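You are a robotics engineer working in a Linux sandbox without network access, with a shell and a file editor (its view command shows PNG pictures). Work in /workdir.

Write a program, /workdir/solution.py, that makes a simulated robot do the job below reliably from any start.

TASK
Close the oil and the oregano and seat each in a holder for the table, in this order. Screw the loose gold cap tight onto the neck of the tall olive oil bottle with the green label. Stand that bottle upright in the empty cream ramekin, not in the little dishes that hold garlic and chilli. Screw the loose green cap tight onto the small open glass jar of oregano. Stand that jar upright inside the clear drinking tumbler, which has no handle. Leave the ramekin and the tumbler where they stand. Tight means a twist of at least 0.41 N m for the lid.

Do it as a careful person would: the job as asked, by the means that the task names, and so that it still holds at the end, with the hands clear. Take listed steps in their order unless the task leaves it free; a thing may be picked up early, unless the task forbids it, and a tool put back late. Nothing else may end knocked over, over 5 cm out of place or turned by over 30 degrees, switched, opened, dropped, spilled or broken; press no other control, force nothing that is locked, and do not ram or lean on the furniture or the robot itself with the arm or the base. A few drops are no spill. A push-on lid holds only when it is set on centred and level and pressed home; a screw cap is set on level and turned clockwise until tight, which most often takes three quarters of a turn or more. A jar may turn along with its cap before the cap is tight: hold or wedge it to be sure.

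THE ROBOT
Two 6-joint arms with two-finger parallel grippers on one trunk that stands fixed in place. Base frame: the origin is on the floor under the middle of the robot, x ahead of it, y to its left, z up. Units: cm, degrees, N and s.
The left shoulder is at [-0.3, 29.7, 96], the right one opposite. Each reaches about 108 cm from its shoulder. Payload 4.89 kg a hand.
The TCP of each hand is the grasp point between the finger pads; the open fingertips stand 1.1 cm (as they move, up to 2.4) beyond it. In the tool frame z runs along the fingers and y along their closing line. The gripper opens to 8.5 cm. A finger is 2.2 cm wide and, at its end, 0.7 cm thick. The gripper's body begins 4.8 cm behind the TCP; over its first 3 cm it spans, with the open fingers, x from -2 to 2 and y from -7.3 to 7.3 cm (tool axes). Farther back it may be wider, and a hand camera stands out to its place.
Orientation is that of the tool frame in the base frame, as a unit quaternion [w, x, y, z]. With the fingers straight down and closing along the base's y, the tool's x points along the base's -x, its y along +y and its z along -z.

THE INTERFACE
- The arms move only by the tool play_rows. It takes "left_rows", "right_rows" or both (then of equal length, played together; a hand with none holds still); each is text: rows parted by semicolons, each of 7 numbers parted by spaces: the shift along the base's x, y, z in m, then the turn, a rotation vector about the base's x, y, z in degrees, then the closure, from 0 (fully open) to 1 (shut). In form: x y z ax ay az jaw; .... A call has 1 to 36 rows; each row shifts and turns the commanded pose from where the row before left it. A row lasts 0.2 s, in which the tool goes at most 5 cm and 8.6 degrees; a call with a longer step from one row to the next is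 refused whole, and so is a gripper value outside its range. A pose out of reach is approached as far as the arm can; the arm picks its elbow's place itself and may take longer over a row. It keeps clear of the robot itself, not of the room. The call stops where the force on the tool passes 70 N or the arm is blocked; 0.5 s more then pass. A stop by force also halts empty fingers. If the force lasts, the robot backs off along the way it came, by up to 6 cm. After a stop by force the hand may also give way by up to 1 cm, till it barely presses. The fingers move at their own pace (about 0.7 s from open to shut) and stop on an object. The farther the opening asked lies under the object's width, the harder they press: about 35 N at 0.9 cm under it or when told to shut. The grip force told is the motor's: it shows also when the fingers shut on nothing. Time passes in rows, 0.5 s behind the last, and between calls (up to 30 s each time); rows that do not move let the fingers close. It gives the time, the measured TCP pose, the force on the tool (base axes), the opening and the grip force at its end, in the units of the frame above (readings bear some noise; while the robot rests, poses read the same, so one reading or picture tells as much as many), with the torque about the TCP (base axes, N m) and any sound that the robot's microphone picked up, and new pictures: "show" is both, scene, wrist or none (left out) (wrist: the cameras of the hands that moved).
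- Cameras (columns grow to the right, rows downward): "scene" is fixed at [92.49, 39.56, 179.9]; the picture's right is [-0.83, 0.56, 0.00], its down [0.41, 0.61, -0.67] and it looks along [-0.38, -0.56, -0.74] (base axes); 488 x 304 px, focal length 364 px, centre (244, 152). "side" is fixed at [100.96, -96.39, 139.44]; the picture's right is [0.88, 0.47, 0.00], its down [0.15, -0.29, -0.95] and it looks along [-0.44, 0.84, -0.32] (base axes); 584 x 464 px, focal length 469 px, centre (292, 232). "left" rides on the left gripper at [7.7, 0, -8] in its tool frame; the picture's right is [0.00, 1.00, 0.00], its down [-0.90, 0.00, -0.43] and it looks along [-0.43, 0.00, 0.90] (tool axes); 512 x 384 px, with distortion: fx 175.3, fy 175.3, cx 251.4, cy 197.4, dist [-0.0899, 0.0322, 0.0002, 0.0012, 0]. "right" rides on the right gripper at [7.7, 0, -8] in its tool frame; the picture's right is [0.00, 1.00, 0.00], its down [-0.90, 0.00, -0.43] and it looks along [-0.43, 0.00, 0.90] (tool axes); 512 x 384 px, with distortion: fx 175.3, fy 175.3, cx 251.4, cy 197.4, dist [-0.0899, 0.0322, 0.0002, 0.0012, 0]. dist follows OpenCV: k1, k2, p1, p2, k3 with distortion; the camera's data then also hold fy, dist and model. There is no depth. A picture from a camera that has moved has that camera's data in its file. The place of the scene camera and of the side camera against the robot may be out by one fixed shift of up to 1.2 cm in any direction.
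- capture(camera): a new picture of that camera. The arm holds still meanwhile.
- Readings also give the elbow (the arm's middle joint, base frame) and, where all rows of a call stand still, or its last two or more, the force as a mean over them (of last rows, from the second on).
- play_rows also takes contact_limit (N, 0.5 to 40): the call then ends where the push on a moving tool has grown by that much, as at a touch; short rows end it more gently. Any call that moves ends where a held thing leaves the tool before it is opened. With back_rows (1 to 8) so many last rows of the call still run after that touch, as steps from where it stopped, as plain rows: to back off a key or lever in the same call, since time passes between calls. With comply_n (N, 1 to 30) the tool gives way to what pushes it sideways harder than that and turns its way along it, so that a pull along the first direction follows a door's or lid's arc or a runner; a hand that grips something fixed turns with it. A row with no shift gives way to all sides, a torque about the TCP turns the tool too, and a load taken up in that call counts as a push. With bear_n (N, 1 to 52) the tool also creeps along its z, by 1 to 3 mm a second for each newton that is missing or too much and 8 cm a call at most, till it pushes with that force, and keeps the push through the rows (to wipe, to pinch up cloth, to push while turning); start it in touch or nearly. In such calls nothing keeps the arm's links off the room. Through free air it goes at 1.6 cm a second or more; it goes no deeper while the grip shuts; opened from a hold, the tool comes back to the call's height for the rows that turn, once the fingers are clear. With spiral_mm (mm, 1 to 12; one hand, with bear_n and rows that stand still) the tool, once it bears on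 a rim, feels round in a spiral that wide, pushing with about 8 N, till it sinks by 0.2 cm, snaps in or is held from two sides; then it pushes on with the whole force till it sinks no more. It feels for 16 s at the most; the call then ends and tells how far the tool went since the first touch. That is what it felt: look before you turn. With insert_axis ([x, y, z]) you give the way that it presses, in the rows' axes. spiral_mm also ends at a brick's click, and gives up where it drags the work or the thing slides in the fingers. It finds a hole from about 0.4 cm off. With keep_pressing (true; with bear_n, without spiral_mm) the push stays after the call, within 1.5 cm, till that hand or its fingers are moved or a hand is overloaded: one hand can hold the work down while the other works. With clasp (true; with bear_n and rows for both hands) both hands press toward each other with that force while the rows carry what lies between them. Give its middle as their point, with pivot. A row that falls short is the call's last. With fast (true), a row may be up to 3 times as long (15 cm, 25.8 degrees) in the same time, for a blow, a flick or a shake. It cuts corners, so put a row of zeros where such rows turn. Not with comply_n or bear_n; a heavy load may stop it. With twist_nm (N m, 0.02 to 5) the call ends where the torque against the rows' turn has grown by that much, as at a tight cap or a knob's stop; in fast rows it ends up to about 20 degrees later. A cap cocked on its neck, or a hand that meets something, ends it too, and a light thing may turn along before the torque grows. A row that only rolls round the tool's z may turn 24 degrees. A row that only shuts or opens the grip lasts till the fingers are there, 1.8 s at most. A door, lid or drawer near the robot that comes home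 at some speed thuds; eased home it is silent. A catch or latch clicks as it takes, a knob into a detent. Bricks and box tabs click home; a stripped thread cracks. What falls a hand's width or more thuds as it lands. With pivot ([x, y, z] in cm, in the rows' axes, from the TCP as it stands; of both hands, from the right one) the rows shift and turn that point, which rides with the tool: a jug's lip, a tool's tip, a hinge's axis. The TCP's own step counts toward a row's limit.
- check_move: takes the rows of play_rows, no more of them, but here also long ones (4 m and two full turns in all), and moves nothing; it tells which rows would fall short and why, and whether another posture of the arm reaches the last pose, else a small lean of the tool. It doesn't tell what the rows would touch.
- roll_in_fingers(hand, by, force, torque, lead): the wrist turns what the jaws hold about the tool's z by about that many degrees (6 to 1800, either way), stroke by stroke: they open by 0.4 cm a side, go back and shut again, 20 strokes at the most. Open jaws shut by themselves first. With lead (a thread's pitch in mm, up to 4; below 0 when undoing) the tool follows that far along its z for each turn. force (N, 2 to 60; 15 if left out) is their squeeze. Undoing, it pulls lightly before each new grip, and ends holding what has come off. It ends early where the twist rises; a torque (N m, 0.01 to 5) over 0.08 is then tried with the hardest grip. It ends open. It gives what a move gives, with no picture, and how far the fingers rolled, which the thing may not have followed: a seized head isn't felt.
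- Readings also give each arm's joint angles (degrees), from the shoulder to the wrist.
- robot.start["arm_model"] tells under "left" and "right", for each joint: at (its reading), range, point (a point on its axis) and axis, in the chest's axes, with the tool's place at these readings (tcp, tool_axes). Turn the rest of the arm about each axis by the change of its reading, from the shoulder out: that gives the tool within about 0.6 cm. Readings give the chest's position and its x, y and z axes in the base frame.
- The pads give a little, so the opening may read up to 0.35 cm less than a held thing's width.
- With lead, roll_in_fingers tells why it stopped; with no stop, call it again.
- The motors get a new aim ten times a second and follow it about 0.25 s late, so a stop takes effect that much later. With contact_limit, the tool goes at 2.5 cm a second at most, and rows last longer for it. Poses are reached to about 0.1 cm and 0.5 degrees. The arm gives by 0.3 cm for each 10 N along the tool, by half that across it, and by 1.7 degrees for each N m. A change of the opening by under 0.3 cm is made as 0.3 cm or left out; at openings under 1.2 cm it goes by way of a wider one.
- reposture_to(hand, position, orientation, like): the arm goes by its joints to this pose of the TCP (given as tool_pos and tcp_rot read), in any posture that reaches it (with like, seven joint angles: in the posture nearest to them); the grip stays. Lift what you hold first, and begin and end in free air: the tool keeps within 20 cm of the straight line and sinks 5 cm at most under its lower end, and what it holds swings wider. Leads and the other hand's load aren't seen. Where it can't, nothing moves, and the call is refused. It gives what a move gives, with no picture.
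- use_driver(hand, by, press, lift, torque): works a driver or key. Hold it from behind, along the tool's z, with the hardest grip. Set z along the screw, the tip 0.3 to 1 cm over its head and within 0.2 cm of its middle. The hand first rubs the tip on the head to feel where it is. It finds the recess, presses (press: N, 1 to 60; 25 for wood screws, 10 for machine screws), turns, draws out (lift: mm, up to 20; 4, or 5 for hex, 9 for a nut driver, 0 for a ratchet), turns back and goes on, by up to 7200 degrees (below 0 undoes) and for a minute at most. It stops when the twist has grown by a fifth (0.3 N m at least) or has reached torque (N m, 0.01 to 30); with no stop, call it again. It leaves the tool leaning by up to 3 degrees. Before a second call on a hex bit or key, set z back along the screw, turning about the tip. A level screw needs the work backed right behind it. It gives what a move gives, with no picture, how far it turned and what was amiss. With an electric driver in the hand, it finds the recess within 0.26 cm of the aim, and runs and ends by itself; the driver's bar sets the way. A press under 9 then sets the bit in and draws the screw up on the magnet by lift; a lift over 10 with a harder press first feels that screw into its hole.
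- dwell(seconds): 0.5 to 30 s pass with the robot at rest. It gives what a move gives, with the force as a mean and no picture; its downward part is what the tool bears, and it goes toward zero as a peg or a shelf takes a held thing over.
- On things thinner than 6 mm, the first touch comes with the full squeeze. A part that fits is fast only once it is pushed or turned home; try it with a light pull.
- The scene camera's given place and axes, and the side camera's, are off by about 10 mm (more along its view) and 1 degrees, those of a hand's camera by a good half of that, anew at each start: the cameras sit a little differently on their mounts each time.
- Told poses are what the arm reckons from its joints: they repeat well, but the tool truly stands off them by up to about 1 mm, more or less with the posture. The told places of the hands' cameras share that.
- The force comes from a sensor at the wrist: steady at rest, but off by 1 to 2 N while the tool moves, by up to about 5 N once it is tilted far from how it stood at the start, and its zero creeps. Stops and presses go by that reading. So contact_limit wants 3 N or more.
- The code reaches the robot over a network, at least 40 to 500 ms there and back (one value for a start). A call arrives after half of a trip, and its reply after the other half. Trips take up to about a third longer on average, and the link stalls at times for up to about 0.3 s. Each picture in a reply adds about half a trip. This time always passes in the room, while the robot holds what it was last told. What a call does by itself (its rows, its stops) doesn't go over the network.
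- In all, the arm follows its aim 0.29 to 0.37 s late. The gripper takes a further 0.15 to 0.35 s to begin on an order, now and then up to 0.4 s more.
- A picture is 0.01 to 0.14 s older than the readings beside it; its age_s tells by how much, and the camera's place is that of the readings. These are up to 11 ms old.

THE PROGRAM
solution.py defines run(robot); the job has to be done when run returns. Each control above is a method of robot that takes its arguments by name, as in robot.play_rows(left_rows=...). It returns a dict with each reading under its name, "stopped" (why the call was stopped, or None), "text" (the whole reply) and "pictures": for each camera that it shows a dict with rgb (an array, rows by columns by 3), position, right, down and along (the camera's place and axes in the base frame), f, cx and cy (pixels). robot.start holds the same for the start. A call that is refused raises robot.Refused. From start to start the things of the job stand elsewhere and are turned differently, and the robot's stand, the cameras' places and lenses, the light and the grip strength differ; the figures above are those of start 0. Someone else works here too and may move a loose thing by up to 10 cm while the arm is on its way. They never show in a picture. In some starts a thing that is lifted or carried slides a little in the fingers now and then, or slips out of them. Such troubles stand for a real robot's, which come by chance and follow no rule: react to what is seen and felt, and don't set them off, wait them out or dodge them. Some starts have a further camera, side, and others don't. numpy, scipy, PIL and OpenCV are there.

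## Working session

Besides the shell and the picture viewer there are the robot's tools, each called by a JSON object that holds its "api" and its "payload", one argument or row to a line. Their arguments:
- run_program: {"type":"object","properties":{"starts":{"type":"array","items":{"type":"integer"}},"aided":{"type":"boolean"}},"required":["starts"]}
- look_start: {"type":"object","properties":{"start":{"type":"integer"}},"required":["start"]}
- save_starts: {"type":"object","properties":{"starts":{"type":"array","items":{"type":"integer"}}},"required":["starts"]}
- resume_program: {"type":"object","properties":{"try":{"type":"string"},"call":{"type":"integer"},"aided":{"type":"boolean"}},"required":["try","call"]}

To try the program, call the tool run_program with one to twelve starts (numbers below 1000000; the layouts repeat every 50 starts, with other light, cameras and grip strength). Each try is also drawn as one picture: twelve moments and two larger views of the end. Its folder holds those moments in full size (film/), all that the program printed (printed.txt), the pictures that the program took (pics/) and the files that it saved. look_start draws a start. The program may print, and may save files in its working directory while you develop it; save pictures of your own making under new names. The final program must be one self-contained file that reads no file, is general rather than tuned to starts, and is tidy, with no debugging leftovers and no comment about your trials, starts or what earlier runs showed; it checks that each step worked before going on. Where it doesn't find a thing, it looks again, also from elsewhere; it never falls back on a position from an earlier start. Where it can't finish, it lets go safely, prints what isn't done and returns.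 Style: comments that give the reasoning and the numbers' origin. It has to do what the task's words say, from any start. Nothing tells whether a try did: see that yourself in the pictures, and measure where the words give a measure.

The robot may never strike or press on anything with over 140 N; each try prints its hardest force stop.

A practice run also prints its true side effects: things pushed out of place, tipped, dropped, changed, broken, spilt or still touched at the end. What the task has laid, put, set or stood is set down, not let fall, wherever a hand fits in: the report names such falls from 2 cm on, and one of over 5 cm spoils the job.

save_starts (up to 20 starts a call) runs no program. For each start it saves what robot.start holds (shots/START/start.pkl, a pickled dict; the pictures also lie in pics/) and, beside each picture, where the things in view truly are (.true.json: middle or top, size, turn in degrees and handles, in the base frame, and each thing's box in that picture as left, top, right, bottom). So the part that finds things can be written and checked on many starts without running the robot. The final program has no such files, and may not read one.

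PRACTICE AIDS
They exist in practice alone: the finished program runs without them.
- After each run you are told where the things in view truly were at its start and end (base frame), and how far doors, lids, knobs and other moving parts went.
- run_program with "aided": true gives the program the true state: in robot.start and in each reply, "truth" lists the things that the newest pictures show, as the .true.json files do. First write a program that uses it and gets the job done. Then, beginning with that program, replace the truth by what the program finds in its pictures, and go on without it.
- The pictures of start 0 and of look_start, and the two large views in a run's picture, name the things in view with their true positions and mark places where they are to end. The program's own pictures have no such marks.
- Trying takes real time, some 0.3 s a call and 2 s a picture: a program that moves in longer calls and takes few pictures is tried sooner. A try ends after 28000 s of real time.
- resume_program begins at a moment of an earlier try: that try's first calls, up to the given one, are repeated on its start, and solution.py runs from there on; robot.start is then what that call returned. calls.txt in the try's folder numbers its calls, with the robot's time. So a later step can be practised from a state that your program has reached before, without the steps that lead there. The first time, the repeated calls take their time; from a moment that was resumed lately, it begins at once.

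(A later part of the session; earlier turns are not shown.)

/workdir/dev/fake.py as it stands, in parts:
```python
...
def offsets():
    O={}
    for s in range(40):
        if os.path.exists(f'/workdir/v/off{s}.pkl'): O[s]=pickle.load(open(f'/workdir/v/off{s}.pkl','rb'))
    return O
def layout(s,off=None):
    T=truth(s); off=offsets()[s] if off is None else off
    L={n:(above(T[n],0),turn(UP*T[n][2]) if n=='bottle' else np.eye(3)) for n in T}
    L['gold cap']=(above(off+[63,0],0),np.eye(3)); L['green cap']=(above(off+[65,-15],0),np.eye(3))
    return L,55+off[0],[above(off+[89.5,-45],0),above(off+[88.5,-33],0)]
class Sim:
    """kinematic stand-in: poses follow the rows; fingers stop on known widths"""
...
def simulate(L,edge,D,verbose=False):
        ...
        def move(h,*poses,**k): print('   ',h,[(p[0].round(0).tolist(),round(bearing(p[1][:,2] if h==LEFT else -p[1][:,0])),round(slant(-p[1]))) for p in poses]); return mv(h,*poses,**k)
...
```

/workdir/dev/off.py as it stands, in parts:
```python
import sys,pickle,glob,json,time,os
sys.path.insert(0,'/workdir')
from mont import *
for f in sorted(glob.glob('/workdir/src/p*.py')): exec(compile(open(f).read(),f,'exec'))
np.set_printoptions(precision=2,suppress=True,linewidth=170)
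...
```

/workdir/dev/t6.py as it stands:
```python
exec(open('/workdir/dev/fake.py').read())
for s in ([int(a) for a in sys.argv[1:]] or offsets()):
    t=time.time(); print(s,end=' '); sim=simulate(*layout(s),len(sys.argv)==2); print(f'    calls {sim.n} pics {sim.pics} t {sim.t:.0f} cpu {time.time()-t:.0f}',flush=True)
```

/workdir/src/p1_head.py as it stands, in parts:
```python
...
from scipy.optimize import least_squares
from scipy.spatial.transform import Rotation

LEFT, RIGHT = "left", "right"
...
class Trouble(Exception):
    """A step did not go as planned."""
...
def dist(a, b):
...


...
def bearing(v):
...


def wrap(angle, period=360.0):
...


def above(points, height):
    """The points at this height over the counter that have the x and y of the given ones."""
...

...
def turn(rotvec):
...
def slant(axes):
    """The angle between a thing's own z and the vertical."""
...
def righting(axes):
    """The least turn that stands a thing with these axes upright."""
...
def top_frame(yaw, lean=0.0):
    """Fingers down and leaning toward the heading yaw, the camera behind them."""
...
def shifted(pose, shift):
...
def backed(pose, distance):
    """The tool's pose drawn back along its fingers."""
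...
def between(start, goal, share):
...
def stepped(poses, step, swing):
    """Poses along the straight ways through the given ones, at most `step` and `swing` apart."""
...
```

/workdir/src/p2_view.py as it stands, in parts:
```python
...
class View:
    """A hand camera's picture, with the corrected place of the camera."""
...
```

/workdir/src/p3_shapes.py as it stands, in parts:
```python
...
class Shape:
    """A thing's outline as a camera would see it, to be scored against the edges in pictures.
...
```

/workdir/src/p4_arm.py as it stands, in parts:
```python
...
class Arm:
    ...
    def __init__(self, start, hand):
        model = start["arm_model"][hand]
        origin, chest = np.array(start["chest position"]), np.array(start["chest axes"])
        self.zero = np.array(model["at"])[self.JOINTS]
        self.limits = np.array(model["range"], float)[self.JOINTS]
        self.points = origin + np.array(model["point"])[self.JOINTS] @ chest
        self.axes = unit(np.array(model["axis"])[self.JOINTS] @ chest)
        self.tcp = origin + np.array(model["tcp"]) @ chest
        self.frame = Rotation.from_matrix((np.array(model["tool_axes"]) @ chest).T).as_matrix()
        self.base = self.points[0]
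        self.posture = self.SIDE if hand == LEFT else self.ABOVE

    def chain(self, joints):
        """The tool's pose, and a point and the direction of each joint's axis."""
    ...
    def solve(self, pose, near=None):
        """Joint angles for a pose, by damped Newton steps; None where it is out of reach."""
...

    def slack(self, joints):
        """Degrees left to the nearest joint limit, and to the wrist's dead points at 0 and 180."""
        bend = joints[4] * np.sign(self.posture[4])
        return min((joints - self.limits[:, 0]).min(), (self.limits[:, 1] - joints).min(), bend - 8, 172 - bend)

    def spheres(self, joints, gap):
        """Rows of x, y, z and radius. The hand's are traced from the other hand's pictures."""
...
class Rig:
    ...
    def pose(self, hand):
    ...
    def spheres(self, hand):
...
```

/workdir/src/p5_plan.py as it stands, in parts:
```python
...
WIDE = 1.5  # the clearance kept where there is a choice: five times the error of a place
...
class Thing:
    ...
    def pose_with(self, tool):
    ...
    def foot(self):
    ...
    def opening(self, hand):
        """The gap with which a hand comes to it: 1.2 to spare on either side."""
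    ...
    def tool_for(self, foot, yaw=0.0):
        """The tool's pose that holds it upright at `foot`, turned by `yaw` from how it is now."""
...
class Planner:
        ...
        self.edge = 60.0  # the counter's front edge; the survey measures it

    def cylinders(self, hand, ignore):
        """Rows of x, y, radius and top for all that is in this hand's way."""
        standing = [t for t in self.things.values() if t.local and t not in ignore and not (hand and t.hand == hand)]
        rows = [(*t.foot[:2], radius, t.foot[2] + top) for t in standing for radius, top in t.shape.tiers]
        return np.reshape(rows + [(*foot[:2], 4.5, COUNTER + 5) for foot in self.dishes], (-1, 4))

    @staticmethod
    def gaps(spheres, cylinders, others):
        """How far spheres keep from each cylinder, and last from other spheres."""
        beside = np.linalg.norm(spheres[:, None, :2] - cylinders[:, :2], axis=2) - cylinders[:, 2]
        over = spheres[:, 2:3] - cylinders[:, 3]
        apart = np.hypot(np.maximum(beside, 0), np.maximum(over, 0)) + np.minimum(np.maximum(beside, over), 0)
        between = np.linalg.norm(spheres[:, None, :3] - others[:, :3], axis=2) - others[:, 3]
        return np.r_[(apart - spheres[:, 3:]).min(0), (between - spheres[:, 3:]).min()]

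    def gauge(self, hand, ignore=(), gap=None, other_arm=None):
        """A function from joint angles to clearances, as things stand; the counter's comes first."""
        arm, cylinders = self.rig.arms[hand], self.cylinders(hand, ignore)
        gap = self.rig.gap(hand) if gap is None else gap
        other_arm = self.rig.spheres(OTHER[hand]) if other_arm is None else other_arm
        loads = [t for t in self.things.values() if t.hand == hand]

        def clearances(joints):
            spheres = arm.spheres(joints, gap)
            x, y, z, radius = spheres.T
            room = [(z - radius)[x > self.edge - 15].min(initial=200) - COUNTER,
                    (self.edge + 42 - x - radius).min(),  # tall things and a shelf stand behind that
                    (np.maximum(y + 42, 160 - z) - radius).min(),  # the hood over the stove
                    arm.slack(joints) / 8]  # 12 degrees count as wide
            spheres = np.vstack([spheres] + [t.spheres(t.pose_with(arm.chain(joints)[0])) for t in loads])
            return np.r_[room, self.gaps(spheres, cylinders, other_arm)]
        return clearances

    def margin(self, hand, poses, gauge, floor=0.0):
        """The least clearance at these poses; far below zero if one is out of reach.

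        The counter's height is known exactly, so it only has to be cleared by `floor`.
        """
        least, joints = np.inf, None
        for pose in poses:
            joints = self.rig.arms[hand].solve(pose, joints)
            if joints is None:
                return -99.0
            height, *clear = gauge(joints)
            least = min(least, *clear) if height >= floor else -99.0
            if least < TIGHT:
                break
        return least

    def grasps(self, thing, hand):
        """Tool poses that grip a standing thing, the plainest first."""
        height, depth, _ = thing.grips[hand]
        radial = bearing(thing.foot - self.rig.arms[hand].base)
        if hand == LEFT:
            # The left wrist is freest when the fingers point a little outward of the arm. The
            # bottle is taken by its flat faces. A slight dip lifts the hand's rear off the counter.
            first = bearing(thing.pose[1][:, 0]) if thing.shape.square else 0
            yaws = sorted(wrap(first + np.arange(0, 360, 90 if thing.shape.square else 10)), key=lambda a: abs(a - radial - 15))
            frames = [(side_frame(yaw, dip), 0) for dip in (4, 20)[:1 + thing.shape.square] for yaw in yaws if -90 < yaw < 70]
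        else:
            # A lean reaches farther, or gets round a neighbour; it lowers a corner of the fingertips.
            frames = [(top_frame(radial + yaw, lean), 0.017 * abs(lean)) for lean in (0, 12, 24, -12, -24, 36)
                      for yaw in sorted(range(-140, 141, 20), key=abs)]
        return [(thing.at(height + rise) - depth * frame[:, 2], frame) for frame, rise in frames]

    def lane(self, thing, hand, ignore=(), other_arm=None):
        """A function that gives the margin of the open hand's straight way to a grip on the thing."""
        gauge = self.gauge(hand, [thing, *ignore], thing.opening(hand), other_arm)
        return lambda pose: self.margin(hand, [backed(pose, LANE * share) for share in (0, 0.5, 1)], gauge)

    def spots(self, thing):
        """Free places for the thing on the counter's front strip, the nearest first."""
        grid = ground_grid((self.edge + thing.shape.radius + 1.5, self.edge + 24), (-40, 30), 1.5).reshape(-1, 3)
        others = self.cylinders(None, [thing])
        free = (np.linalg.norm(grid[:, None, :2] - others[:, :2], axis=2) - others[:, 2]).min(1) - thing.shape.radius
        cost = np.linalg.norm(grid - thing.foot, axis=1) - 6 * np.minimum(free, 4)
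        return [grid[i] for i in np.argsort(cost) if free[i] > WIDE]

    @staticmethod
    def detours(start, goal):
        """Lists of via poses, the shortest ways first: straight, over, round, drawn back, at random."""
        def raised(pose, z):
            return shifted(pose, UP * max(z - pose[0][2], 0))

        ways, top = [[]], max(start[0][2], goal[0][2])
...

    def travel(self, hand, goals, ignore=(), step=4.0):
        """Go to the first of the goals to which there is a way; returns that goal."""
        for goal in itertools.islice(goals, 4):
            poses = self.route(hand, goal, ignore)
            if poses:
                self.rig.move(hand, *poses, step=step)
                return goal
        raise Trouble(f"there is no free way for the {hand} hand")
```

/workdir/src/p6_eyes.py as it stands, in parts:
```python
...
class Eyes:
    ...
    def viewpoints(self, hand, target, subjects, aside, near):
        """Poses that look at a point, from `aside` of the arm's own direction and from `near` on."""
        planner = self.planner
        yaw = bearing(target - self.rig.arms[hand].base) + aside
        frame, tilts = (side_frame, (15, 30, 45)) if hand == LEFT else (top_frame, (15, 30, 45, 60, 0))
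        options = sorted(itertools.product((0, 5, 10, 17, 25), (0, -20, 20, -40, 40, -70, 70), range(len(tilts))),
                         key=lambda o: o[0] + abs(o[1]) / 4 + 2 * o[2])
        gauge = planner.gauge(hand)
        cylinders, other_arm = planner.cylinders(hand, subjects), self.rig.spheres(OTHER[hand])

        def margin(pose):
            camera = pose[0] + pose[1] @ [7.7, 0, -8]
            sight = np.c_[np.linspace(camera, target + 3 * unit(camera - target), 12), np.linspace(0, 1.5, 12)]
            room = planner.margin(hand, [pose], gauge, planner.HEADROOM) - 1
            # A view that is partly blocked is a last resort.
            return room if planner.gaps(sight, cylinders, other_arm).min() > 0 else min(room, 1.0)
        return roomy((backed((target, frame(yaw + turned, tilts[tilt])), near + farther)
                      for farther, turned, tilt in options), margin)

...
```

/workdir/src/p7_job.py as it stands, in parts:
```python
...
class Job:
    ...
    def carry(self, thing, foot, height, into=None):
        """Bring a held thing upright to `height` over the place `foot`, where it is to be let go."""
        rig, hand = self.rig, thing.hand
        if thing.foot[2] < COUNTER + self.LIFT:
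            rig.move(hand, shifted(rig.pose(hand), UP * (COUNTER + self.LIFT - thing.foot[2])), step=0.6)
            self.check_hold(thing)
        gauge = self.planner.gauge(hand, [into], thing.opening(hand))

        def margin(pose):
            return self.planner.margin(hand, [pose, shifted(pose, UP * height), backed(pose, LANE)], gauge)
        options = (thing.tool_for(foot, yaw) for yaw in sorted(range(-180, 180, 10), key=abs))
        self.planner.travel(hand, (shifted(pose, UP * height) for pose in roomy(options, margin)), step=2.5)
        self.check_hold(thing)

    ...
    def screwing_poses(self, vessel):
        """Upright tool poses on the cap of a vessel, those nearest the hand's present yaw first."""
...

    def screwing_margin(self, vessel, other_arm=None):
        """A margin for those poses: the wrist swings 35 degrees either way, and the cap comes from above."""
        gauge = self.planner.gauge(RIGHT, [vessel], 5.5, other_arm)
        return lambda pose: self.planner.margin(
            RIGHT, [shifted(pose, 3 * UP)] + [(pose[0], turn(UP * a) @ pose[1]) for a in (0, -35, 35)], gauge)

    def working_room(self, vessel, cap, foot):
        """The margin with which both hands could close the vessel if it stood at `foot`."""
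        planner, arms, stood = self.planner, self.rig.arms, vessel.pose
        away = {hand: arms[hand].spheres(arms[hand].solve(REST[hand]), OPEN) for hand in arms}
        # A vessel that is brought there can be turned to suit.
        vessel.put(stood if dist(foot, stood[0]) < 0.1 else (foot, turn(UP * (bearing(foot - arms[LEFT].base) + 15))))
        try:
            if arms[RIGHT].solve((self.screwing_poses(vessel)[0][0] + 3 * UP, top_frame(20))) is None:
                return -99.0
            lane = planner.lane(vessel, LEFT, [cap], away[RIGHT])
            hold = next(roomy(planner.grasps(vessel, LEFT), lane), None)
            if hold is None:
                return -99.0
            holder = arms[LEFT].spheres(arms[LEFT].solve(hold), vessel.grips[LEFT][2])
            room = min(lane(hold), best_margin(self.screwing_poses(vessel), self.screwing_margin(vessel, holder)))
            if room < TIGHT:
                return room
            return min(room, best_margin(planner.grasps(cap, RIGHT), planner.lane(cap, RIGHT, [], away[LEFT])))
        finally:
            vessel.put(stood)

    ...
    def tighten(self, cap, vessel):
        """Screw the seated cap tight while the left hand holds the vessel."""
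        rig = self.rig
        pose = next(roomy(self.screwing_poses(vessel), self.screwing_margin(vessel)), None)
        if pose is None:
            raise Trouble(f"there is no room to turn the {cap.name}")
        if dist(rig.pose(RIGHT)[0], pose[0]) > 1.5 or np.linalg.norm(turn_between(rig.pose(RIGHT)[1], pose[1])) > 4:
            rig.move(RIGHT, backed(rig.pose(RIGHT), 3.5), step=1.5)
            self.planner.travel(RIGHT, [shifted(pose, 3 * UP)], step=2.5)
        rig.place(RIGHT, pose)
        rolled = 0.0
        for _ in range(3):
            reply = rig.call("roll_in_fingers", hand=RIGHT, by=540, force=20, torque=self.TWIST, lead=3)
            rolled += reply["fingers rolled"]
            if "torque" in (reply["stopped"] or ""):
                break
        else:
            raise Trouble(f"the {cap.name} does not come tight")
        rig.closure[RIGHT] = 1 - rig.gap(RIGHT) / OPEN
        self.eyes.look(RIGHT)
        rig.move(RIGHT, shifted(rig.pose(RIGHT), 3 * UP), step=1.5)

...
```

```bash
cd /workdir; python3 - <<'E'
s=open('/workdir/src/p5_plan.py').read()
s=s.replace('''        loads = [t for t in self.things.values() if t.hand == hand]

''','''        loads = [t for t in self.things.values() if t.hand == hand and t not in ignore]

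''')
s=s.replace('''        radial = bearing(thing.foot - self.rig.arms[hand].base)
        if hand == LEFT:
            # The left wrist is freest when the fingers point a little outward of the arm. The
            # bottle is taken by its flat faces. A slight dip lifts the hand's rear off the counter.
            first = bearing(thing.pose[1][:, 0]) if thing.shape.square else 0
            yaws = sorted(wrap(first + np.arange(0, 360, 90 if thing.shape.square else 10)), key=lambda a: abs(a - radial - 15))
''','''        easy = self.rig.arms[hand].easy_yaw(thing.foot)
        if hand == LEFT:
            # The bottle is taken by its flat faces. A slight dip lifts the hand's rear off the counter.
            first, every = (bearing(thing.pose[1][:, 0]), 90) if thing.shape.square else (easy, 10)
            yaws = sorted(wrap(first + np.arange(0, 360, every)), key=lambda yaw: abs(yaw - easy))
''').replace("top_frame(radial + yaw, lean)","top_frame(easy + yaw, lean)")
open('/workdir/src/p5_plan.py','w').write(s)
s=open('/workdir/src/p4_arm.py').read()
s=s.replace('''    def slack(self''','''    def easy_yaw(self, point):
        """The heading of the hand at this point that leaves the wrist freest: along the arm."""
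        return bearing(point - self.points[0]) + (10 if self.posture is self.SIDE else 0)

    def slack(self''').replace("        self.base = self.points[0]\n","")
open('/workdir/src/p4_arm.py','w').write(s)
s=open('/workdir/src/p6_eyes.py').read()
s=s.replace("yaw = bearing(target - self.rig.arms[hand].base) + aside","yaw = self.rig.arms[hand].easy_yaw(target) + aside")
open('/workdir/src/p6_eyes.py','w').write(s)
s=open('/workdir/src/p7_job.py').read()
s=s.replace('''        if hand == LEFT:
            self.planner.travel(hand, [shifted(self.rig.pose(hand), UP * self.LIFT)], step=0.6)
            yaw = bearing(spot - self.rig.arms[LEFT].base) + 15 - bearing(self.rig.pose(LEFT)[1][:, 2])
            self.planner.travel(hand, [vessel.tool_for(spot + UP * self.LIFT, yaw + a) for a in (0, 15, -15)], step=2.5)
''','')
s=s.replace("turn(UP * (bearing(foot - arms[LEFT].base) + 15))","turn(UP * arms[LEFT].easy_yaw(foot))")
s=s.replace('''        gauge = self.planner.gauge(hand, [into], thing.opening(hand))
''','''        gauge = self.planner.gauge(hand, [thing, into], thing.opening(hand))
''')
s=s.replace('''        options = (thing.tool_for(foot, yaw) for yaw in sorted(range(-180, 180, 10), key=abs))
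''','''        # The right hand turns no more than it must; the left one ends with its wrist free.
        first = 0 if hand == RIGHT else rig.arms[LEFT].easy_yaw(foot) - bearing(rig.pose(LEFT)[1][:, 2])
        options = (thing.tool_for(foot, first + yaw) for yaw in sorted(range(-180, 180, 10), key=abs))
''')
open('/workdir/src/p7_job.py','w').write(s)
E
python3 dev/t6.py 0; python3 dev/t6.py
```

```text
< truncated: earlier output is in /tmp/bash_jobs.1000/fc7d027bc0d6/stdout >
0, -20.0, 129.0], -18, 15)]
    right [([74.0, -22.0, 129.0], 52, 15)]
    right [([75.0, -21.0, 125.0], 52, 12)]
    right [([75.0, -21.0, 125.0], 52, 12)]
    right [([75.0, -21.0, 124.0], 52, 0)]
    right [([75.0, -21.0, 122.0], 52, 0)]
    right [([75.0, -21.0, 125.0], 52, 0)]
    right [([46.0, -36.0, 126.0], 0, 0)]
    left [([75.0, -21.0, 109.0], -32, 86)]
    left [([82.0, -11.0, 113.0], -21, 86), ([65.0, 13.0, 113.0], -17, 86)]
    right [([52.0, 4.0, 108.0], 33, 60)]
    right [([61.0, 0.0, 112.0], 73, 45)]
    right [([46.0, -36.0, 126.0], 0, 0)]
    left [([56.0, 15.0, 108.0], -17, 86)]
    left [([52.0, 42.0, 132.0], 15, 65)]
    right [([69.0, -10.0, 110.0], -10, 15)]
    right [([71.0, -14.0, 110.0], 60, 15)]
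    right [([72.0, -11.0, 111.0], 25, 0)]
    right [([72.0, -11.0, 104.0], 25, 0)]
    right [([72.0, -40.0, 104.0], 25, 0)]
    right [([72.0, -40.0, 111.0], 25, 0)]
    right [([61.0, -14.0, 106.0], -10, 15)]
    right [([63.0, -18.0, 106.0], 60, 15)]
    right [([65.0, -15.0, 103.0], 25, 0)]
    right [([65.0, -15.0, 105.0], 25, 0)]
    right [([67.0, -54.0, 107.0], 30, 10)]
    left [([63.0, -26.0, 106.0], -56, 60)]
    left [([61.0, -28.0, 106.0], -46, 60)]
    left [([66.0, -33.0, 98.0], -51, 86)]
    right [([70.0, -39.0, 110.0], -33, 15)]
    right [([70.0, -41.0, 110.0], 37, 15)]
    right [([72.0, -40.0, 106.0], 127, 0)]
    right [([72.0, -40.0, 106.0], 127, 0)]
    right [([72.0, -40.0, 106.0], 112, 0)]
    right [([72.0, -40.0, 103.0], 112, 0)]
    right [([72.0, -40.0, 106.0], 112, 0)]
    left [([66.0, -33.0, 98.0], -51, 86)]
    left [([57.0, 23.0, 132.0], 7, 67), ([52.0, 42.0, 132.0], 15, 65)]
    right [([76.0, -49.0, 110.0], -42, 15)]
    right [([75.0, -53.0, 110.0], 28, 15)]
    right [([69.0, -38.0, 110.0], -33, 15)]
    right [([69.0, -42.0, 110.0], 37, 15)]
    right [([72.0, -40.0, 112.0], 2, 0)]
    right [([72.0, -40.0, 104.0], 2, 0)]
    right [([72.0, -40.0, 104.0], 2, 0), ([72.0, -40.0, 114.0], 2, 0), ([79.0, -51.0, 114.0], 2, 0), ([79.0, -51.0, 114.0], 2, 0), ([79.0, -51.0, 114.0], 2, 0)]
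    right [([79.0, -51.0, 113.0], 2, 0)]
    right [([46.0, -36.0, 126.0], 0, 0)]
Done: both are closed and stand in their holders.
    calls 107 pics 60 t 271 cpu 47
0 Done: both are closed and stand in their holders.
    calls 107 pics 60 t 271 cpu 44
1 Trouble in standing the jar in the tumbler: there is no free way for the right hand.
Done: both are closed and stand in their holders.
    calls 115 pics 72 t 299 cpu 48
2 Done: both are closed and stand in their holders.
    calls 109 pics 60 t 283 cpu 38
3 Done: both are closed and stand in their holders.
    calls 107 pics 60 t 273 cpu 43
4 Done: both are closed and stand in their holders.
    calls 107 pics 60 t 275 cpu 40
5 Done: both are closed and stand in their holders.
    calls 105 pics 60 t 262 cpu 50
6 Trouble in standing the jar in the tumbler: there is no free way for the right hand.
Done: both are closed and stand in their holders.
    calls 116 pics 72 t 313 cpu 53
7 Trouble in standing the jar in the tumbler: there is no free way for the right hand.
Done: both are closed and stand in their holders.
    calls 117 pics 72 t 308 cpu 56
8 Trouble in screwing the gold cap onto the bottle: there is no free way for the left hand.
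Trouble in screwing the gold cap onto the bottle: there is no free way for the left hand.
Trouble in screwing the gold cap onto the bottle: there is no free way for the left hand.
Not done: screwing the gold cap onto the bottle; standing the bottle in the ramekin; screwing the green cap onto the jar; standing the jar in the tumbler
    calls 60 pics 50 t 168 cpu 19
9 Trouble in standing the jar in the tumbler: there is no free way for the right hand.
Done: both are closed and stand in their holders.
    calls 115 pics 72 t 308 cpu 58
10 Trouble in standing the jar in the tumbler: there is no free way for the right hand.
Done: both are closed and stand in their holders.
    calls 115 pics 72 t 300 cpu 60
Still running in the background as job /tmp/bash_jobs.1000/fc7d027bc0d6 (pid 2623).
```

```bash
cd /workdir; kill -- -$(cat /tmp/bash_jobs.1000/fc7d027bc0d6/pid); cat > dev/t7.py <<'E'
exec(open('/workdir/dev/fake.py').read())
sim=Sim(); job=Job(sim); sim.job=job; L,edge,D=layout(0); job.planner.edge=edge
jar=job.things['jar']; jar.put((above([66,-10],0),np.eye(3))); A=job.rig.arms
hold=job.planner.grasps(jar,LEFT)[0]; print(hold[0],bearing(hold[1][:,2]))
H=A[LEFT].spheres(A[LEFT].solve(hold),4.3)
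for pose in sorted(job.screwing_poses(jar),key=lambda p:bearing(-p[1][:,0])):
    q=A[RIGHT].solve(pose)
    if q is None: continue
    S=A[RIGHT].spheres(q,5.5); d=np.linalg.norm(S[:,None,:3]-H[:,:3],axis=2)-S[:,3:]-H[:,3]
    d2=d.copy(); d2[:,[0,1,2,5,6,7]]=99
    print(round(bearing(-pose[1][:,0])),q[5].round(),d.min().round(2),np.unravel_index(d.argmin(),d.shape),d2.min().round(2),np.unravel_index(d2.argmin(),d.shape))
E
python3 dev/t7.py | sed 's/np.int64//g'; python3 dev/t6.py 8 | tail -32 | head -22
```

```text
[65.66 -9.8  97.73] -30.907518830539033
-150 167.0 0.81 ((8), (13)) 0.81 ((8), (13))
-135 152.0 0.2 ((8), (13)) 0.2 ((8), (13))
-120 137.0 -0.03 ((8), (13)) -0.03 ((8), (13))
-105 122.0 0.24 ((8), (13)) 0.24 ((8), (13))
-90 107.0 0.84 ((5), (3)) 0.84 ((5), (3))
-75 92.0 0.87 ((6), (3)) 0.87 ((6), (3))
-60 77.0 0.85 ((6), (3)) 0.85 ((6), (3))
-45 62.0 0.06 ((13), (13)) 0.06 ((13), (13))
-30 47.0 -0.31 ((13), (13)) -0.31 ((13), (13))
-15 32.0 0.14 ((13), (13)) 0.14 ((13), (13))
0 17.0 0.84 ((1), (8)) 0.84 ((1), (8))
15 2.0 0.88 ((0), (8)) 0.88 ((0), (8))
30 -13.0 0.82 ((3), (13)) 0.82 ((3), (13))
45 -28.0 0.2 ((3), (13)) 0.2 ((3), (13))
60 -43.0 -0.02 ((3), (13)) -0.02 ((3), (13))
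75 -58.0 0.23 ((3), (13)) 0.23 ((3), (13))
90 -73.0 0.84 ((1), (3)) 0.84 ((1), (3))
105 -88.0 0.88 ((0), (3)) 0.88 ((0), (3))
120 -103.0 0.85 ((0), (3)) 0.85 ((0), (3))
135 -118.0 1.09 ((0), (3)) 1.09 ((0), (3))
150 -133.0 1.44 ((5), (8)) 1.44 ((5), (8))
165 -148.0 1.05 ((5), (8)) 1.05 ((5), (8))
8     left [([67.0, 22.0, 109.0], -48, 75)]
    left [([63.0, 7.0, 109.0], 22, 75)]
    left [([68.0, 15.0, 108.0], -23, 86)]
    left [([76.0, 12.0, 109.0], -23, 86)]
Trouble in screwing the gold cap onto the bottle: there is no free way for the left hand.
    left [([76.0, 12.0, 109.0], -23, 86)]
    left [([77.0, 13.0, 109.0], -12, 86)]
    left [([69.0, 14.0, 108.0], -12, 86)]
    left [([52.0, 42.0, 132.0], 15, 65)]
    left [([68.0, 22.0, 109.0], -47, 75)]
    left [([65.0, 7.0, 109.0], 23, 75)]
    left [([69.0, 14.0, 108.0], -12, 86)]
    left [([77.0, 12.0, 109.0], -12, 86)]
Trouble in screwing the gold cap onto the bottle: there is no free way for the left hand.
    left [([77.0, 12.0, 109.0], -12, 86)]
    left [([77.0, 12.0, 109.0], -12, 86)]
    left [([69.0, 14.0, 108.0], -12, 86)]
    left [([52.0, 42.0, 132.0], 15, 65)]
    left [([68.0, 22.0, 109.0], -47, 75)]
    left [([65.0, 7.0, 109.0], 23, 75)]
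    left [([69.0, 14.0, 108.0], -12, 86)]
    left [([77.0, 12.0, 109.0], -12, 86)]
```

```bash
cd /workdir; python3 - <<'E'
s=open('/workdir/src/p5_plan.py').read()
i=s.index('    @staticmethod\n    def detours'); j=s.index('    def travel(')
s=s[:i]+'''    @staticmethod
    def vias(start, goal):
        """Poses that a way may lead through: behind and above its ends, and scattered between them."""
        top = max(start[0][2], goal[0][2])
        for end, back in itertools.product((start, goal), (0, 6, 14)):
            x, y, z = backed(end, back)[0]
            for height in (z, *(top + rise for rise in (0, 3, 9, 16, 26))):
                yield np.array([x, y, height]), end[1]
        chance = np.random.default_rng(0)
        for spread in np.linspace(4, 16, 160):
            point, frame = between(start, goal, chance.uniform())
            x, y = point[:2] + chance.normal(0, spread, 2)
            yield np.array([x, y, top + spread * chance.choice([0, 0, 0, 0.7, 1.5])]), frame

    def route(self, hand, goal, wide):
        """Poses that lead the hand to its goal with the clearance `wide`, or None.

        The cheapest way through the via poses is tried, and the legs that are blocked are struck out.
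        """
        arm, gauge, start = self.rig.arms[hand], self.gauge(hand), self.rig.pose(hand)
        nodes = [(start, self.rig.joints(hand)), (goal, arm.solve(goal))]
        if nodes[1][1] is None:
            return None
        ends = [(pose[0], gauge(joints)) for pose, joints in nodes]
        loads = [t for t in self.things.values() if t.hand == hand]
        wanted = np.full(len(ends[0][1]), wide)
        if not any(LEFT in t.grips for t in loads):
            wanted[0] = self.HEADROOM

        def fits(pose, joints):
            # Tight ends are as they are, but farther from them the way has to widen.
            need = np.min([wanted] + [clear + 0.2 * max(dist(pose[0], point) - 4, 0) for point, clear in ends], 0)
            over_counter = all(t.pose_with(pose)[0][0] > min(self.edge + 2, t.foot[0] - 0.5) for t in loads)
            return joints is not None and over_counter and (gauge(joints) > need - 0.2).all()

        def free(a, b):
            count = len(stepped([a[0], b[0]], 2, 8)) - 1
            # A coarse look along the whole leg finds most blocks sooner.
            for step in sorted(range(1, count), key=lambda n: -(n & -n)):
                pose, guess = between(a[0], b[0], step / count), a[1] + (b[1] - a[1]) * step / count
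                joints = arm.solve(pose, guess)
                if not fits(pose, joints) or np.abs(joints - guess).max() > 45:
                    return False
            return True

        if free(*nodes):
            return [goal]
        nodes += [node for node in ((pose, arm.solve(pose)) for pose in self.vias(start, goal)) if fits(*node)]
        points = np.array([pose[0] for pose, _ in nodes])
        # A stop costs 3, and rising costs extra: what is carried low cannot fall far.
        rise = np.maximum(points[:, 2] - points[:2, 2].max(), 0) * (2.0 if loads else 0.1)
        cost = np.linalg.norm(points[:, None] - points, axis=2) + rise + rise[:, None] + 3
        tried = {}
        while len(tried) < 1500:
            before = csgraph.dijkstra(cost, indices=0, return_predecessors=True)[1]
            if before[1] < 0:
                break
            way = [1]
            while way[0]:
                way.insert(0, before[way[0]])
            for leg in zip(way, way[1:]):
                if leg not in tried:
                    tried[leg] = free(nodes[leg[0]], nodes[leg[1]])
                if not tried[leg]:
                    cost[leg] = cost[leg[::-1]] = np.inf
                    break
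            else:
                return [nodes[n][0] for n in way[1:]]
        return None

'''+s[j:]
i=s.index('    def travel(')
s=s[:i]+'''    def travel(self, hand, goals, step=4.0):
        """Go to the first of the goals to which there is a way; returns that goal."""
        for goal in itertools.islice(goals, 3):
            poses = self.route(hand, goal, WIDE) or self.route(hand, goal, WIDE / 2)
            if poses:
                self.rig.move(hand, *poses, step=step)
                return goal
        raise Trouble(f"there is no free way for the {hand} hand")
'''
open('/workdir/src/p5_plan.py','w').write(s)
s=open('/workdir/src/p1_head.py').read()
s=s.replace("from scipy.spatial","from scipy.sparse import csgraph\nfrom scipy.spatial")
open('/workdir/src/p1_head.py','w').write(s)
s=open('/workdir/src/p7_job.py').read()
s=s.replace('''    def screwing_margin(self, vessel, other_arm=None):
        """A margin for those poses: the wrist swings 35 degrees either way, and the cap comes from above."""
        gauge = self.planner.gauge(RIGHT, [vessel], 5.5, other_arm)
''','''    def screwing_margin(self, vessel, holder):
        """A margin for those poses: the wrist swings 35 degrees either way, and the cap comes from above."""
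        # On the jar the hands are only 1 apart, which will do, as both are exactly where they are told.
        gauge = self.planner.gauge(RIGHT, [vessel], 5.5, holder - [0, 0, 0, 0.9])
''').replace("self.screwing_margin(vessel))","self.screwing_margin(vessel, rig.spheres(LEFT)))")
open('/workdir/src/p7_job.py','w').write(s)
E
cat > dev/t6.py <<'E'
exec(open('/workdir/dev/fake.py').read())
for s in ([int(a) for a in sys.argv[1].split(',')] if sys.argv[1][0]!='%' else list(offsets())[int(sys.argv[1][1])::2]):
    t=time.time(); print(s,end=' '); sim=simulate(*layout(s),len(sys.argv)==3); print(f'    calls {sim.n} pics {sim.pics} t {sim.t:.0f} cpu {time.time()-t:.0f}',flush=True)
E
export OMP_NUM_THREADS=1; (python3 dev/t6.py %0 > v/a.txt &  python3 dev/t6.py %1 > v/b.txt; wait); cat v/a.txt v/b.txt | paste - - | cut -c1-200
```

```text
0 Trouble in standing the jar in the tumbler: there is no free way for the right hand.	Done: both are closed and stand in their holders.
    calls 106 pics 67 t 281 cpu 42	2 Done: both are closed and stand in their holders.
    calls 96 pics 55 t 257 cpu 15	4 Done: both are closed and stand in their holders.
    calls 94 pics 55 t 245 cpu 8	6 Done: both are closed and stand in their holders.
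    calls 96 pics 55 t 249 cpu 6	8 Done: both are closed and stand in their holders.
    calls 96 pics 55 t 252 cpu 7	10 Done: both are closed and stand in their holders.
    calls 94 pics 55 t 240 cpu 4	12 Done: both are closed and stand in their holders.
    calls 108 pics 60 t 279 cpu 9	17 Done: both are closed and stand in their holders.
    calls 96 pics 55 t 250 cpu 5	22 Done: both are closed and stand in their holders.
    calls 94 pics 55 t 245 cpu 6	26 Done: both are closed and stand in their holders.
    calls 96 pics 55 t 243 cpu 4	32 Done: both are closed and stand in their holders.
    calls 105 pics 60 t 265 cpu 6	37 Done: both are closed and stand in their holders.
    calls 96 pics 55 t 247 cpu 7	1 Done: both are closed and stand in their holders.
    calls 96 pics 55 t 242 cpu 3	3 Done: both are closed and stand in their holders.
    calls 107 pics 60 t 268 cpu 5	5 Done: both are closed and stand in their holders.
    calls 96 pics 55 t 243 cpu 3	7 Trouble in standing the jar in the tumbler: there is no free way for the right hand.
Done: both are closed and stand in their holders.	    calls 117 pics 72 t 307 cpu 32
9 Trouble in standing the jar in the tumbler: there is no free way for the right hand.	Done: both are closed and stand in their holders.
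    calls 104 pics 67 t 283 cpu 41	11 Done: both are closed and stand in their holders.
    calls 107 pics 60 t 267 cpu 7	14 Done: both are closed and stand in their holders.
    calls 96 pics 55 t 248 cpu 7	21 Done: both are closed and stand in their holders.
    calls 97 pics 55 t 251 cpu 8	24 Done: both are closed and stand in their holders.
    calls 107 pics 60 t 273 cpu 9	30 Done: both are closed and stand in their holders.
    calls 107 pics 60 t 272 cpu 7	35 Done: both are closed and stand in their holders.
    calls 96 pics 55 t 245 cpu 6	39 Done: both are closed and stand in their holders.
    calls 96 pics 55 t 251 cpu 6	
```

```bash
cd /workdir; export OMP_NUM_THREADS=1; python3 dev/t6.py 0 v | grep -B12 Trouble; python3 dev/t6.py 7 v | grep -B8 Trouble; python3 dev/t6.py 8 v | head -9
```

```text
    left [([57.0, -4.0, 106.0], -24, 60)]
    left [([56.0, -7.0, 106.0], -14, 60)]
    left [([63.0, -10.0, 98.0], -9, 86)]
    right [([70.0, -11.0, 110.0], -10, 15)]
    right [([71.0, -13.0, 110.0], 60, 15)]
    right [([72.0, -11.0, 106.0], 170, 0)]
    right [([72.0, -11.0, 106.0], 170, 0)]
    right [([72.0, -11.0, 106.0], 140, 0)]
    right [([72.0, -11.0, 103.0], 140, 0)]
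    right [([72.0, -11.0, 106.0], 140, 0)]
    left [([63.0, -10.0, 98.0], -9, 86)]
    left [([52.0, 27.0, 132.0], 8, 71), ([52.0, 42.0, 132.0], 15, 65)]
Trouble in standing the jar in the tumbler: there is no free way for the right hand.
    right [([73.0, 6.0, 110.0], 71, 15)]
    right [([74.0, 8.0, 106.0], 101, 12)]
    right [([74.0, 7.0, 106.0], 101, 12)]
    right [([74.0, 8.0, 106.0], 146, 0)]
    right [([74.0, 8.0, 103.0], 146, 0)]
    right [([74.0, 8.0, 106.0], 146, 0)]
    left [([65.0, 11.0, 98.0], -17, 86)]
    left [([52.0, 42.0, 132.0], 15, 65)]
Trouble in standing the jar in the tumbler: there is no free way for the right hand.
8     left [([67.0, 22.0, 109.0], -48, 75)]
    left [([63.0, 7.0, 109.0], 22, 75)]
    left [([68.0, 15.0, 108.0], -23, 86)]
    left [([76.0, 12.0, 109.0], -23, 86)]
    left [([72.0, -9.0, 112.0], -28, 86), ([84.0, -21.0, 109.0], -32, 86), ([76.0, -31.0, 109.0], -36, 86)]
    left [([69.0, -26.0, 107.0], -36, 86)]
    left [([52.0, 42.0, 132.0], 15, 65)]
    right [([64.0, 10.0, 106.0], 5, 15)]
    right [([67.0, 7.0, 106.0], 75, 15)]
```

```bash
cd /workdir; python3 - <<'E'
s=open('/workdir/src/p5_plan.py').read()
i=s.index('    @staticmethod\n    def vias'); j=s.index('    def route(')
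s=s[:i]+'''    @staticmethod
    def vias(arm, start, goal, loads):
        """Poses that a way may lead through: behind and above its ends, and scattered between them."""
        (first, joints), (last, end_joints) = start, goal
        top = max(first[0][2], last[0][2])
        for end, back in itertools.product((first, last), (0, 6, 14)):
            x, y, z = backed(end, back)[0]
            for height in (z, *(top + rise for rise in (0, 3, 9, 16, 26))):
                yield np.array([x, y, height]), end[1]
        chance = np.random.default_rng(0)
        for spread in np.linspace(2, 16, 160):
            share = chance.uniform()
            x, y = between(first, last, share)[0][:2] + chance.normal(0, spread, 2)
            # The hand turns the way round that its joints allow, and keeps a load upright.
            frame = arm.chain(joints + (end_joints - joints) * share)[0][1]
            for load in loads:
                frame = righting(frame @ load.local[1]) @ frame
            yield np.array([x, y, top + spread * chance.choice([0, 0, 0, 0.7, 1.5])]), frame

'''+s[j:]
s=s.replace("self.vias(start, goal))","self.vias(arm, *nodes, loads))")
open('/workdir/src/p5_plan.py','w').write(s)
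E
cat > dev/harness.py <<'E'


# ======================= development harness =======================
import pickle, time, traceback
_LOG = open('log.txt', 'w'); _T = {}; _SHOTS = []; _RIG = [None]
np.set_printoptions(precision=2, suppress=True, linewidth=200)
def log(*a):
    print(f"{_RIG[0].state['clock']:6.1f}" if _RIG[0] else '', *a, file=_LOG, flush=True)
def _name(t):
    if t['name'] == 'lid': return 'gold cap' if min(t['size'][:2]) < 3.6 else 'green cap'
    return {'olive oil bottle': 'bottle', 'spice jar': 'jar'}.get(t['name'], t['name'])
_call = Rig.call; _N = [0]
def _c(self, control, **k):
    _RIG[0] = self; rep = _call(self, control, **k); _N[0] += 1
    for t in rep.get('truth') or []:
        n = _name(t)
        if n in SHAPES: _T[n] = dict(t, when=_N[0])
    if rep['stopped']: log('  call', _N[0], control, 'STOP', rep['stopped'][:110])
    extra = [l for l in rep['text'].split('\n') if not l.startswith(('left_', 'right_', 'chest', 'clock', 'left joint', 'right joint', 'stopped', 'truth')) and l.strip()]
    if extra and control != 'capture': log('  call', _N[0], control, [e[:140] for e in extra])
    return rep
Rig.call = _c
_cap = Rig.capture
def _capture(self, hand):
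    v = _cap(self, hand); v.number = len(_SHOTS)
    pic = {k: x for k, x in self.state['pictures'][hand].items() if k != 'rgb'}
    _SHOTS.append(dict(pic=pic, png=cv2.imencode('.png', v.rgb)[1], hand=hand, pose=v.pose, gap=v.gap, other=v.other_arm, call=_N[0], truth={n: t for n, t in _T.items() if t['when'] == _N[0]}))
    return v
Rig.capture = _capture
_sm = View.set_mount
def _set(self, e):
    _sm(self, e)
    if hasattr(self, 'number'): _SHOTS[self.number]['mount'] = e
View.set_mount = _set
def _err(name, pose):
    t = _T.get(name)
    if not t: return ''
    h = SHAPES[name].height; c = pose[0] + pose[1][:, 2] * h / 2
    return f"err {c - t['centre']} tilt {slant(pose[1]):.1f}/{t['tilt']}" + (f" yaw {wrap(bearing(pose[1][:, 0]) - t['yaw'], 90):.0f}" if name == 'bottle' else '') + ('' if t['when'] >= _N[0] - 1 else ' (old)')
_fit = Shape.fit; _F = [0, None]
def _f(self, views, *a, **k):
    r = _fit(self, views, *a, **k); _F[:] = r[0], [v.number for v in views]; return r
Shape.fit = _f
def _wrap(cls, name, quiet=False):
    f = getattr(cls, name)
    def g(self, *a, **k):
        things = [x for x in a if isinstance(x, Thing)]
        if not quiet: log('>', name, *[x.name if isinstance(x, Thing) else x for x in a if not isinstance(x, list)], f'(call {_N[0]})')
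        r = f(self, *a, **k)
        if quiet:
            t = things[0]
            if name == 'candidates': log('   ', name, t.name, _F[1], ' | '.join(f'{m:.2f} {s:.2f} {p[0][:2].round(1)}' for m, s, p in r[:2]), _err(t.name, r[0][2]))
            else: log('   ', name, t.name, _F[1], f'score {_F[0]:.2f}', r if r is not None else '', t.foot, _err(t.name, t.pose), f'gap {_RIG[0].gap(t.hand):.2f}' if t.hand else '', f"F {_RIG[0].state[t.hand + '_force']} T {_RIG[0].state[t.hand + '_wrist_torque']}" if name == 'lower' else '')
        return r
    setattr(cls, name, g)
for _n in ('candidates', 'confirm', 'in_hand'): _wrap(Eyes, _n, True)
for _n in ('grip', 'lower'): _wrap(Job, _n, True)
for _n in ('take', 'set_down', 'seat', 'tighten', 'stand_bottle', 'stand_jar', 'let_go', 'release'): _wrap(Job, _n)
_wrap(Eyes, 'survey')
_print = print
def print(*a, **k):
    if 'file' in k: return _print(*a, **k)
    log('PRINT', *a); _print(*a)
def run(robot):
    t = time.process_time()
    try: Job(robot).do()
    except Exception: log(traceback.format_exc()); _print(traceback.format_exc()[-600:])
    log('cpu', round(time.process_time() - t), 'calls', _N[0], 'pics', len(_SHOTS))
    for n, t in _T.items(): log('truth', n, t['centre'], t['tilt'], t['foot_top_z'])
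    pickle.dump(_SHOTS, open('shots.pkl', 'wb'))
E
cat > build.sh <<'E'
#!/bin/bash
cd /workdir; cat src/p*.py > solution.py
[ "$1" = dev ] && cat dev/harness.py >> solution.py
python3 -m py_compile solution.py; wc -l solution.py
E
chmod +x build.sh; ./build.sh dev; export OMP_NUM_THREADS=1; python3 dev/t6.py 0,7,9
```

```text
1442 solution.py
0 Done: both are closed and stand in their holders.
    calls 96 pics 55 t 246 cpu 5
7 Done: both are closed and stand in their holders.
    calls 107 pics 60 t 272 cpu 7
9 Done: both are closed and stand in their holders.
    calls 94 pics 55 t 248 cpu 5
```

{"api": "run_program", "payload": {
  "starts": [0,1,5],
  "aided": true
}}

```text
start 0: the program ran to its end; ended at 662 s after 258 calls; force stops 0; side effects: none; picture: runs/010_start0/film.png
truly, at the start (base frame, cm): olive oil bottle middle [77.4, 6.1, 105.8], turned 1.0 degrees; ramekin middle [64.8, 12.5, 93.7], turned -22.0 degrees; spice jar middle [72.4, -11.0, 96.4], turned 18.0 degrees; tumbler middle [78.5, -51.4, 96.0], turned 171.0 degrees
truly, at the end (base frame, cm): olive oil bottle middle [64.8, 12.5, 106.6], turned -17.0 degrees; ramekin middle [64.8, 12.5, 93.7], turned -21.0 degrees; spice jar middle [72.3, -11.1, 96.4], turned 15.0 degrees; tumbler middle [78.5, -51.4, 96.0], turned 171.0 degrees; lid middle [65.7, -9.5, 92.3], turned 115.0 degrees; lid middle [64.8, 12.5, 120.3], turned 33.0 degrees; chilli dish middle [88.5, -33.0, 93.7], turned -90.0 degrees; chopping board middle [94.7, 1.0, 92.0], turned -87.0 degrees; garlic bulb middle [99.5, 0.0, 95.2], turned -90.0 degrees; fettuccine nest middle [100.3, -22.5, 93.7], turned 10.0 degrees; lemon middle [96.0, 11.0, 95.4], turned -60.0 degrees; top drawer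 middle [85.2, -27.9, 78.5], slid to 0.0 (shut 0.0, open 57.5); blue plate middle [105.0, -22.5, 92.2], turned -90.0 degrees; fettuccine nest middle [107.3, -18.5, 93.7], turned -40.0 degrees; garlic dish middle [89.5, -45.0, 93.7], turned -90.0 degrees; fettuccine nest middle [107.3, -26.6, 93.7], turned -90.0 degrees
truly, parts that move: kitchen scale tare button slides from 0 (shut) to 2 (open) mm: -0 at the start, -0 to -0 on the way, -0 at the end; top drawer slides from 0 (shut) to 575 (open) mm: 0 at the start, 0 to 0 on the way, 0 at the end; back left burner knob turns from 0 (shut) to 165 (open) degrees: 0 at the start, 0 to 0 on the way, 0 at the end; second drawer slides from 0 (shut) to 575 (open) mm: 0 at the start, 0 to 0 on the way, 0 at the end
Trouble in standing the jar in the tumbler: the fingers closed to 3.3 cm on the jar.
Trouble in standing the jar in the tumbler: the fingers closed to 3.3 cm on the jar.
Trouble in standing the jar in the tumbler: the fingers closed to 3.3 cm on the jar.
Not done: standing the jar in the tumbler

start 1: the program ran to its end; ended at 597 s after 296 calls; force stops 0; side effects: spice jar/cap is still touched; picture: runs/010_start1/film.png
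truly, at the start (base frame, cm): olive oil bottle middle [72.8, -0.9, 105.8], turned -141.0 degrees; ramekin middle [69.9, 23.1, 93.7], turned 155.0 degrees; spice jar middle [65.1, -22.0, 96.4], turned -14.0 degrees; tumbler middle [71.8, -34.5, 96.0], turned 105.0 degrees
truly, at the end (base frame, cm): olive oil bottle middle [69.8, 23.3, 106.6], turned -99.0 degrees; ramekin middle [69.8, 23.2, 93.7], turned 154.0 degrees; spice jar middle [72.2, -32.6, 107.3], turned 35.0 degrees; tumbler middle [71.8, -34.5, 96.0], turned 105.0 degrees; lid middle [72.6, -30.8, 111.4], turned 157.0 degrees; chilli dish middle [88.5, -28.0, 93.7], turned -90.0 degrees; garlic dish middle [89.5, -40.0, 93.7], turned -90.0 degrees; lid middle [69.8, 23.3, 120.3], turned 36.0 degrees; salt shaker middle [102.0, -32.5, 95.8], turned -90.0 degrees; fettuccine nest middle [100.3, -17.5, 93.7], turned 10.0 degrees; garlic bulb middle [97.5, -47.5, 94.0], turned -10.0 degrees; top drawer middle [85.2, -22.9, 78.5], slid to 0.0 (shut 0.0, open 57.5); pepper mill middle [107.0, -45.0, 100.4], turned -90.0 degrees; fettuccine nest middle [107.3, -21.6, 93.7], turned -90.0 degrees; blue plate middle [105.0, -17.5, 92.2], turned -90.0 degrees; fettuccine nest middle [107.3, -13.5, 93.7], turned -40.0 degrees
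truly, parts that move: kitchen scale tare button slides from 0 (shut) to 2 (open) mm: -0 at the start, -0 to -0 on the way, -0 at the end; back left burner knob turns from 0 (shut) to 165 (open) degrees: 0 at the start, 0 to 0 on the way, 0 at the end; top drawer slides from 0 (shut) to 575 (open) mm: 0 at the start, 0 to 0 on the way, 0 at the end; second drawer slides from 0 (shut) to 575 (open) mm: 0 at the start, 0 to 0 on the way, 0 at the end; front left burner knob turns from 0 (shut) to 165 (open) degrees: 0 at the start, 0 to 0 on the way, 0 at the end
Trouble in standing the bottle in the ramekin: the ramekin is not where it was seen.
Trouble in standing the bottle in the ramekin: the ramekin is not where it was seen.
Trouble in standing the jar in the tumbler: the jar does not go into the tumbler.
Not done: standing the jar in the tumbler

start 5: the program ran to its end; ended at 312 s after 159 calls; force stops 0; side effects: ramekin was pushed out of place; oil bottle is still touched; picture: runs/010_start5/film.png
truly, at the start (base frame, cm): olive oil bottle middle [75.6, -7.4, 105.8], turned 51.0 degrees; ramekin middle [72.9, 24.4, 93.7], turned 55.0 degrees; spice jar middle [74.1, -23.7, 96.4], turned 53.0 degrees; tumbler middle [77.0, -33.4, 96.0], turned -13.0 degrees
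truly, at the end (base frame, cm): olive oil bottle middle [72.7, 24.4, 108.7], turned 85.0 degrees; ramekin middle [73.0, 31.8, 93.7], turned 48.0 degrees; spice jar middle [74.1, -23.7, 96.4], turned 53.0 degrees; tumbler middle [77.0, -33.4, 96.0], turned -13.0 degrees; lid middle [71.8, 24.6, 122.5], turned 121.0 degrees; lid middle [65.0, -5.0, 92.3], turned -90.0 degrees; lemon middle [96.0, 21.0, 95.4], turned -60.0 degrees; chopping board middle [94.7, 11.0, 92.0], turned -87.0 degrees; garlic bulb middle [99.5, 10.0, 95.2], turned -90.0 degrees; trivet middle [93.5, 45.0, 92.3], turned -90.0 degrees; fettuccine nest middle [100.3, -12.5, 93.7], turned 10.0 degrees; slotted spoon middle [113.7, 37.2, 108.5], turned -166.0 degrees; chilli dish middle [88.5, -23.0, 93.7], turned -90.0 degrees
truly, parts that move: back left burner knob turns from 0 (shut) to 165 (open) degrees: 0 at the start, 0 to 0 on the way, 0 at the end; top drawer slides from 0 (shut) to 575 (open) mm: 0 at the start, 0 to 0 on the way, 0 at the end; second drawer slides from 0 (shut) to 575 (open) mm: 0 at the start, 0 to 0 on the way, 0 at the end
Trouble in screwing the gold cap onto the bottle: the bottle met no support.
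Trouble in screwing the gold cap onto the bottle: the left hand was stopped: stopped in row 4 (right hand): the held thing left the tool; the commanded pose is now the measured one.
Trouble in standing the bottle in the ramekin: the ramekin is not where it was seen.
Not done: standing the bottle in the ramekin; screwing the green cap onto the jar; standing the jar in the tumbler
```

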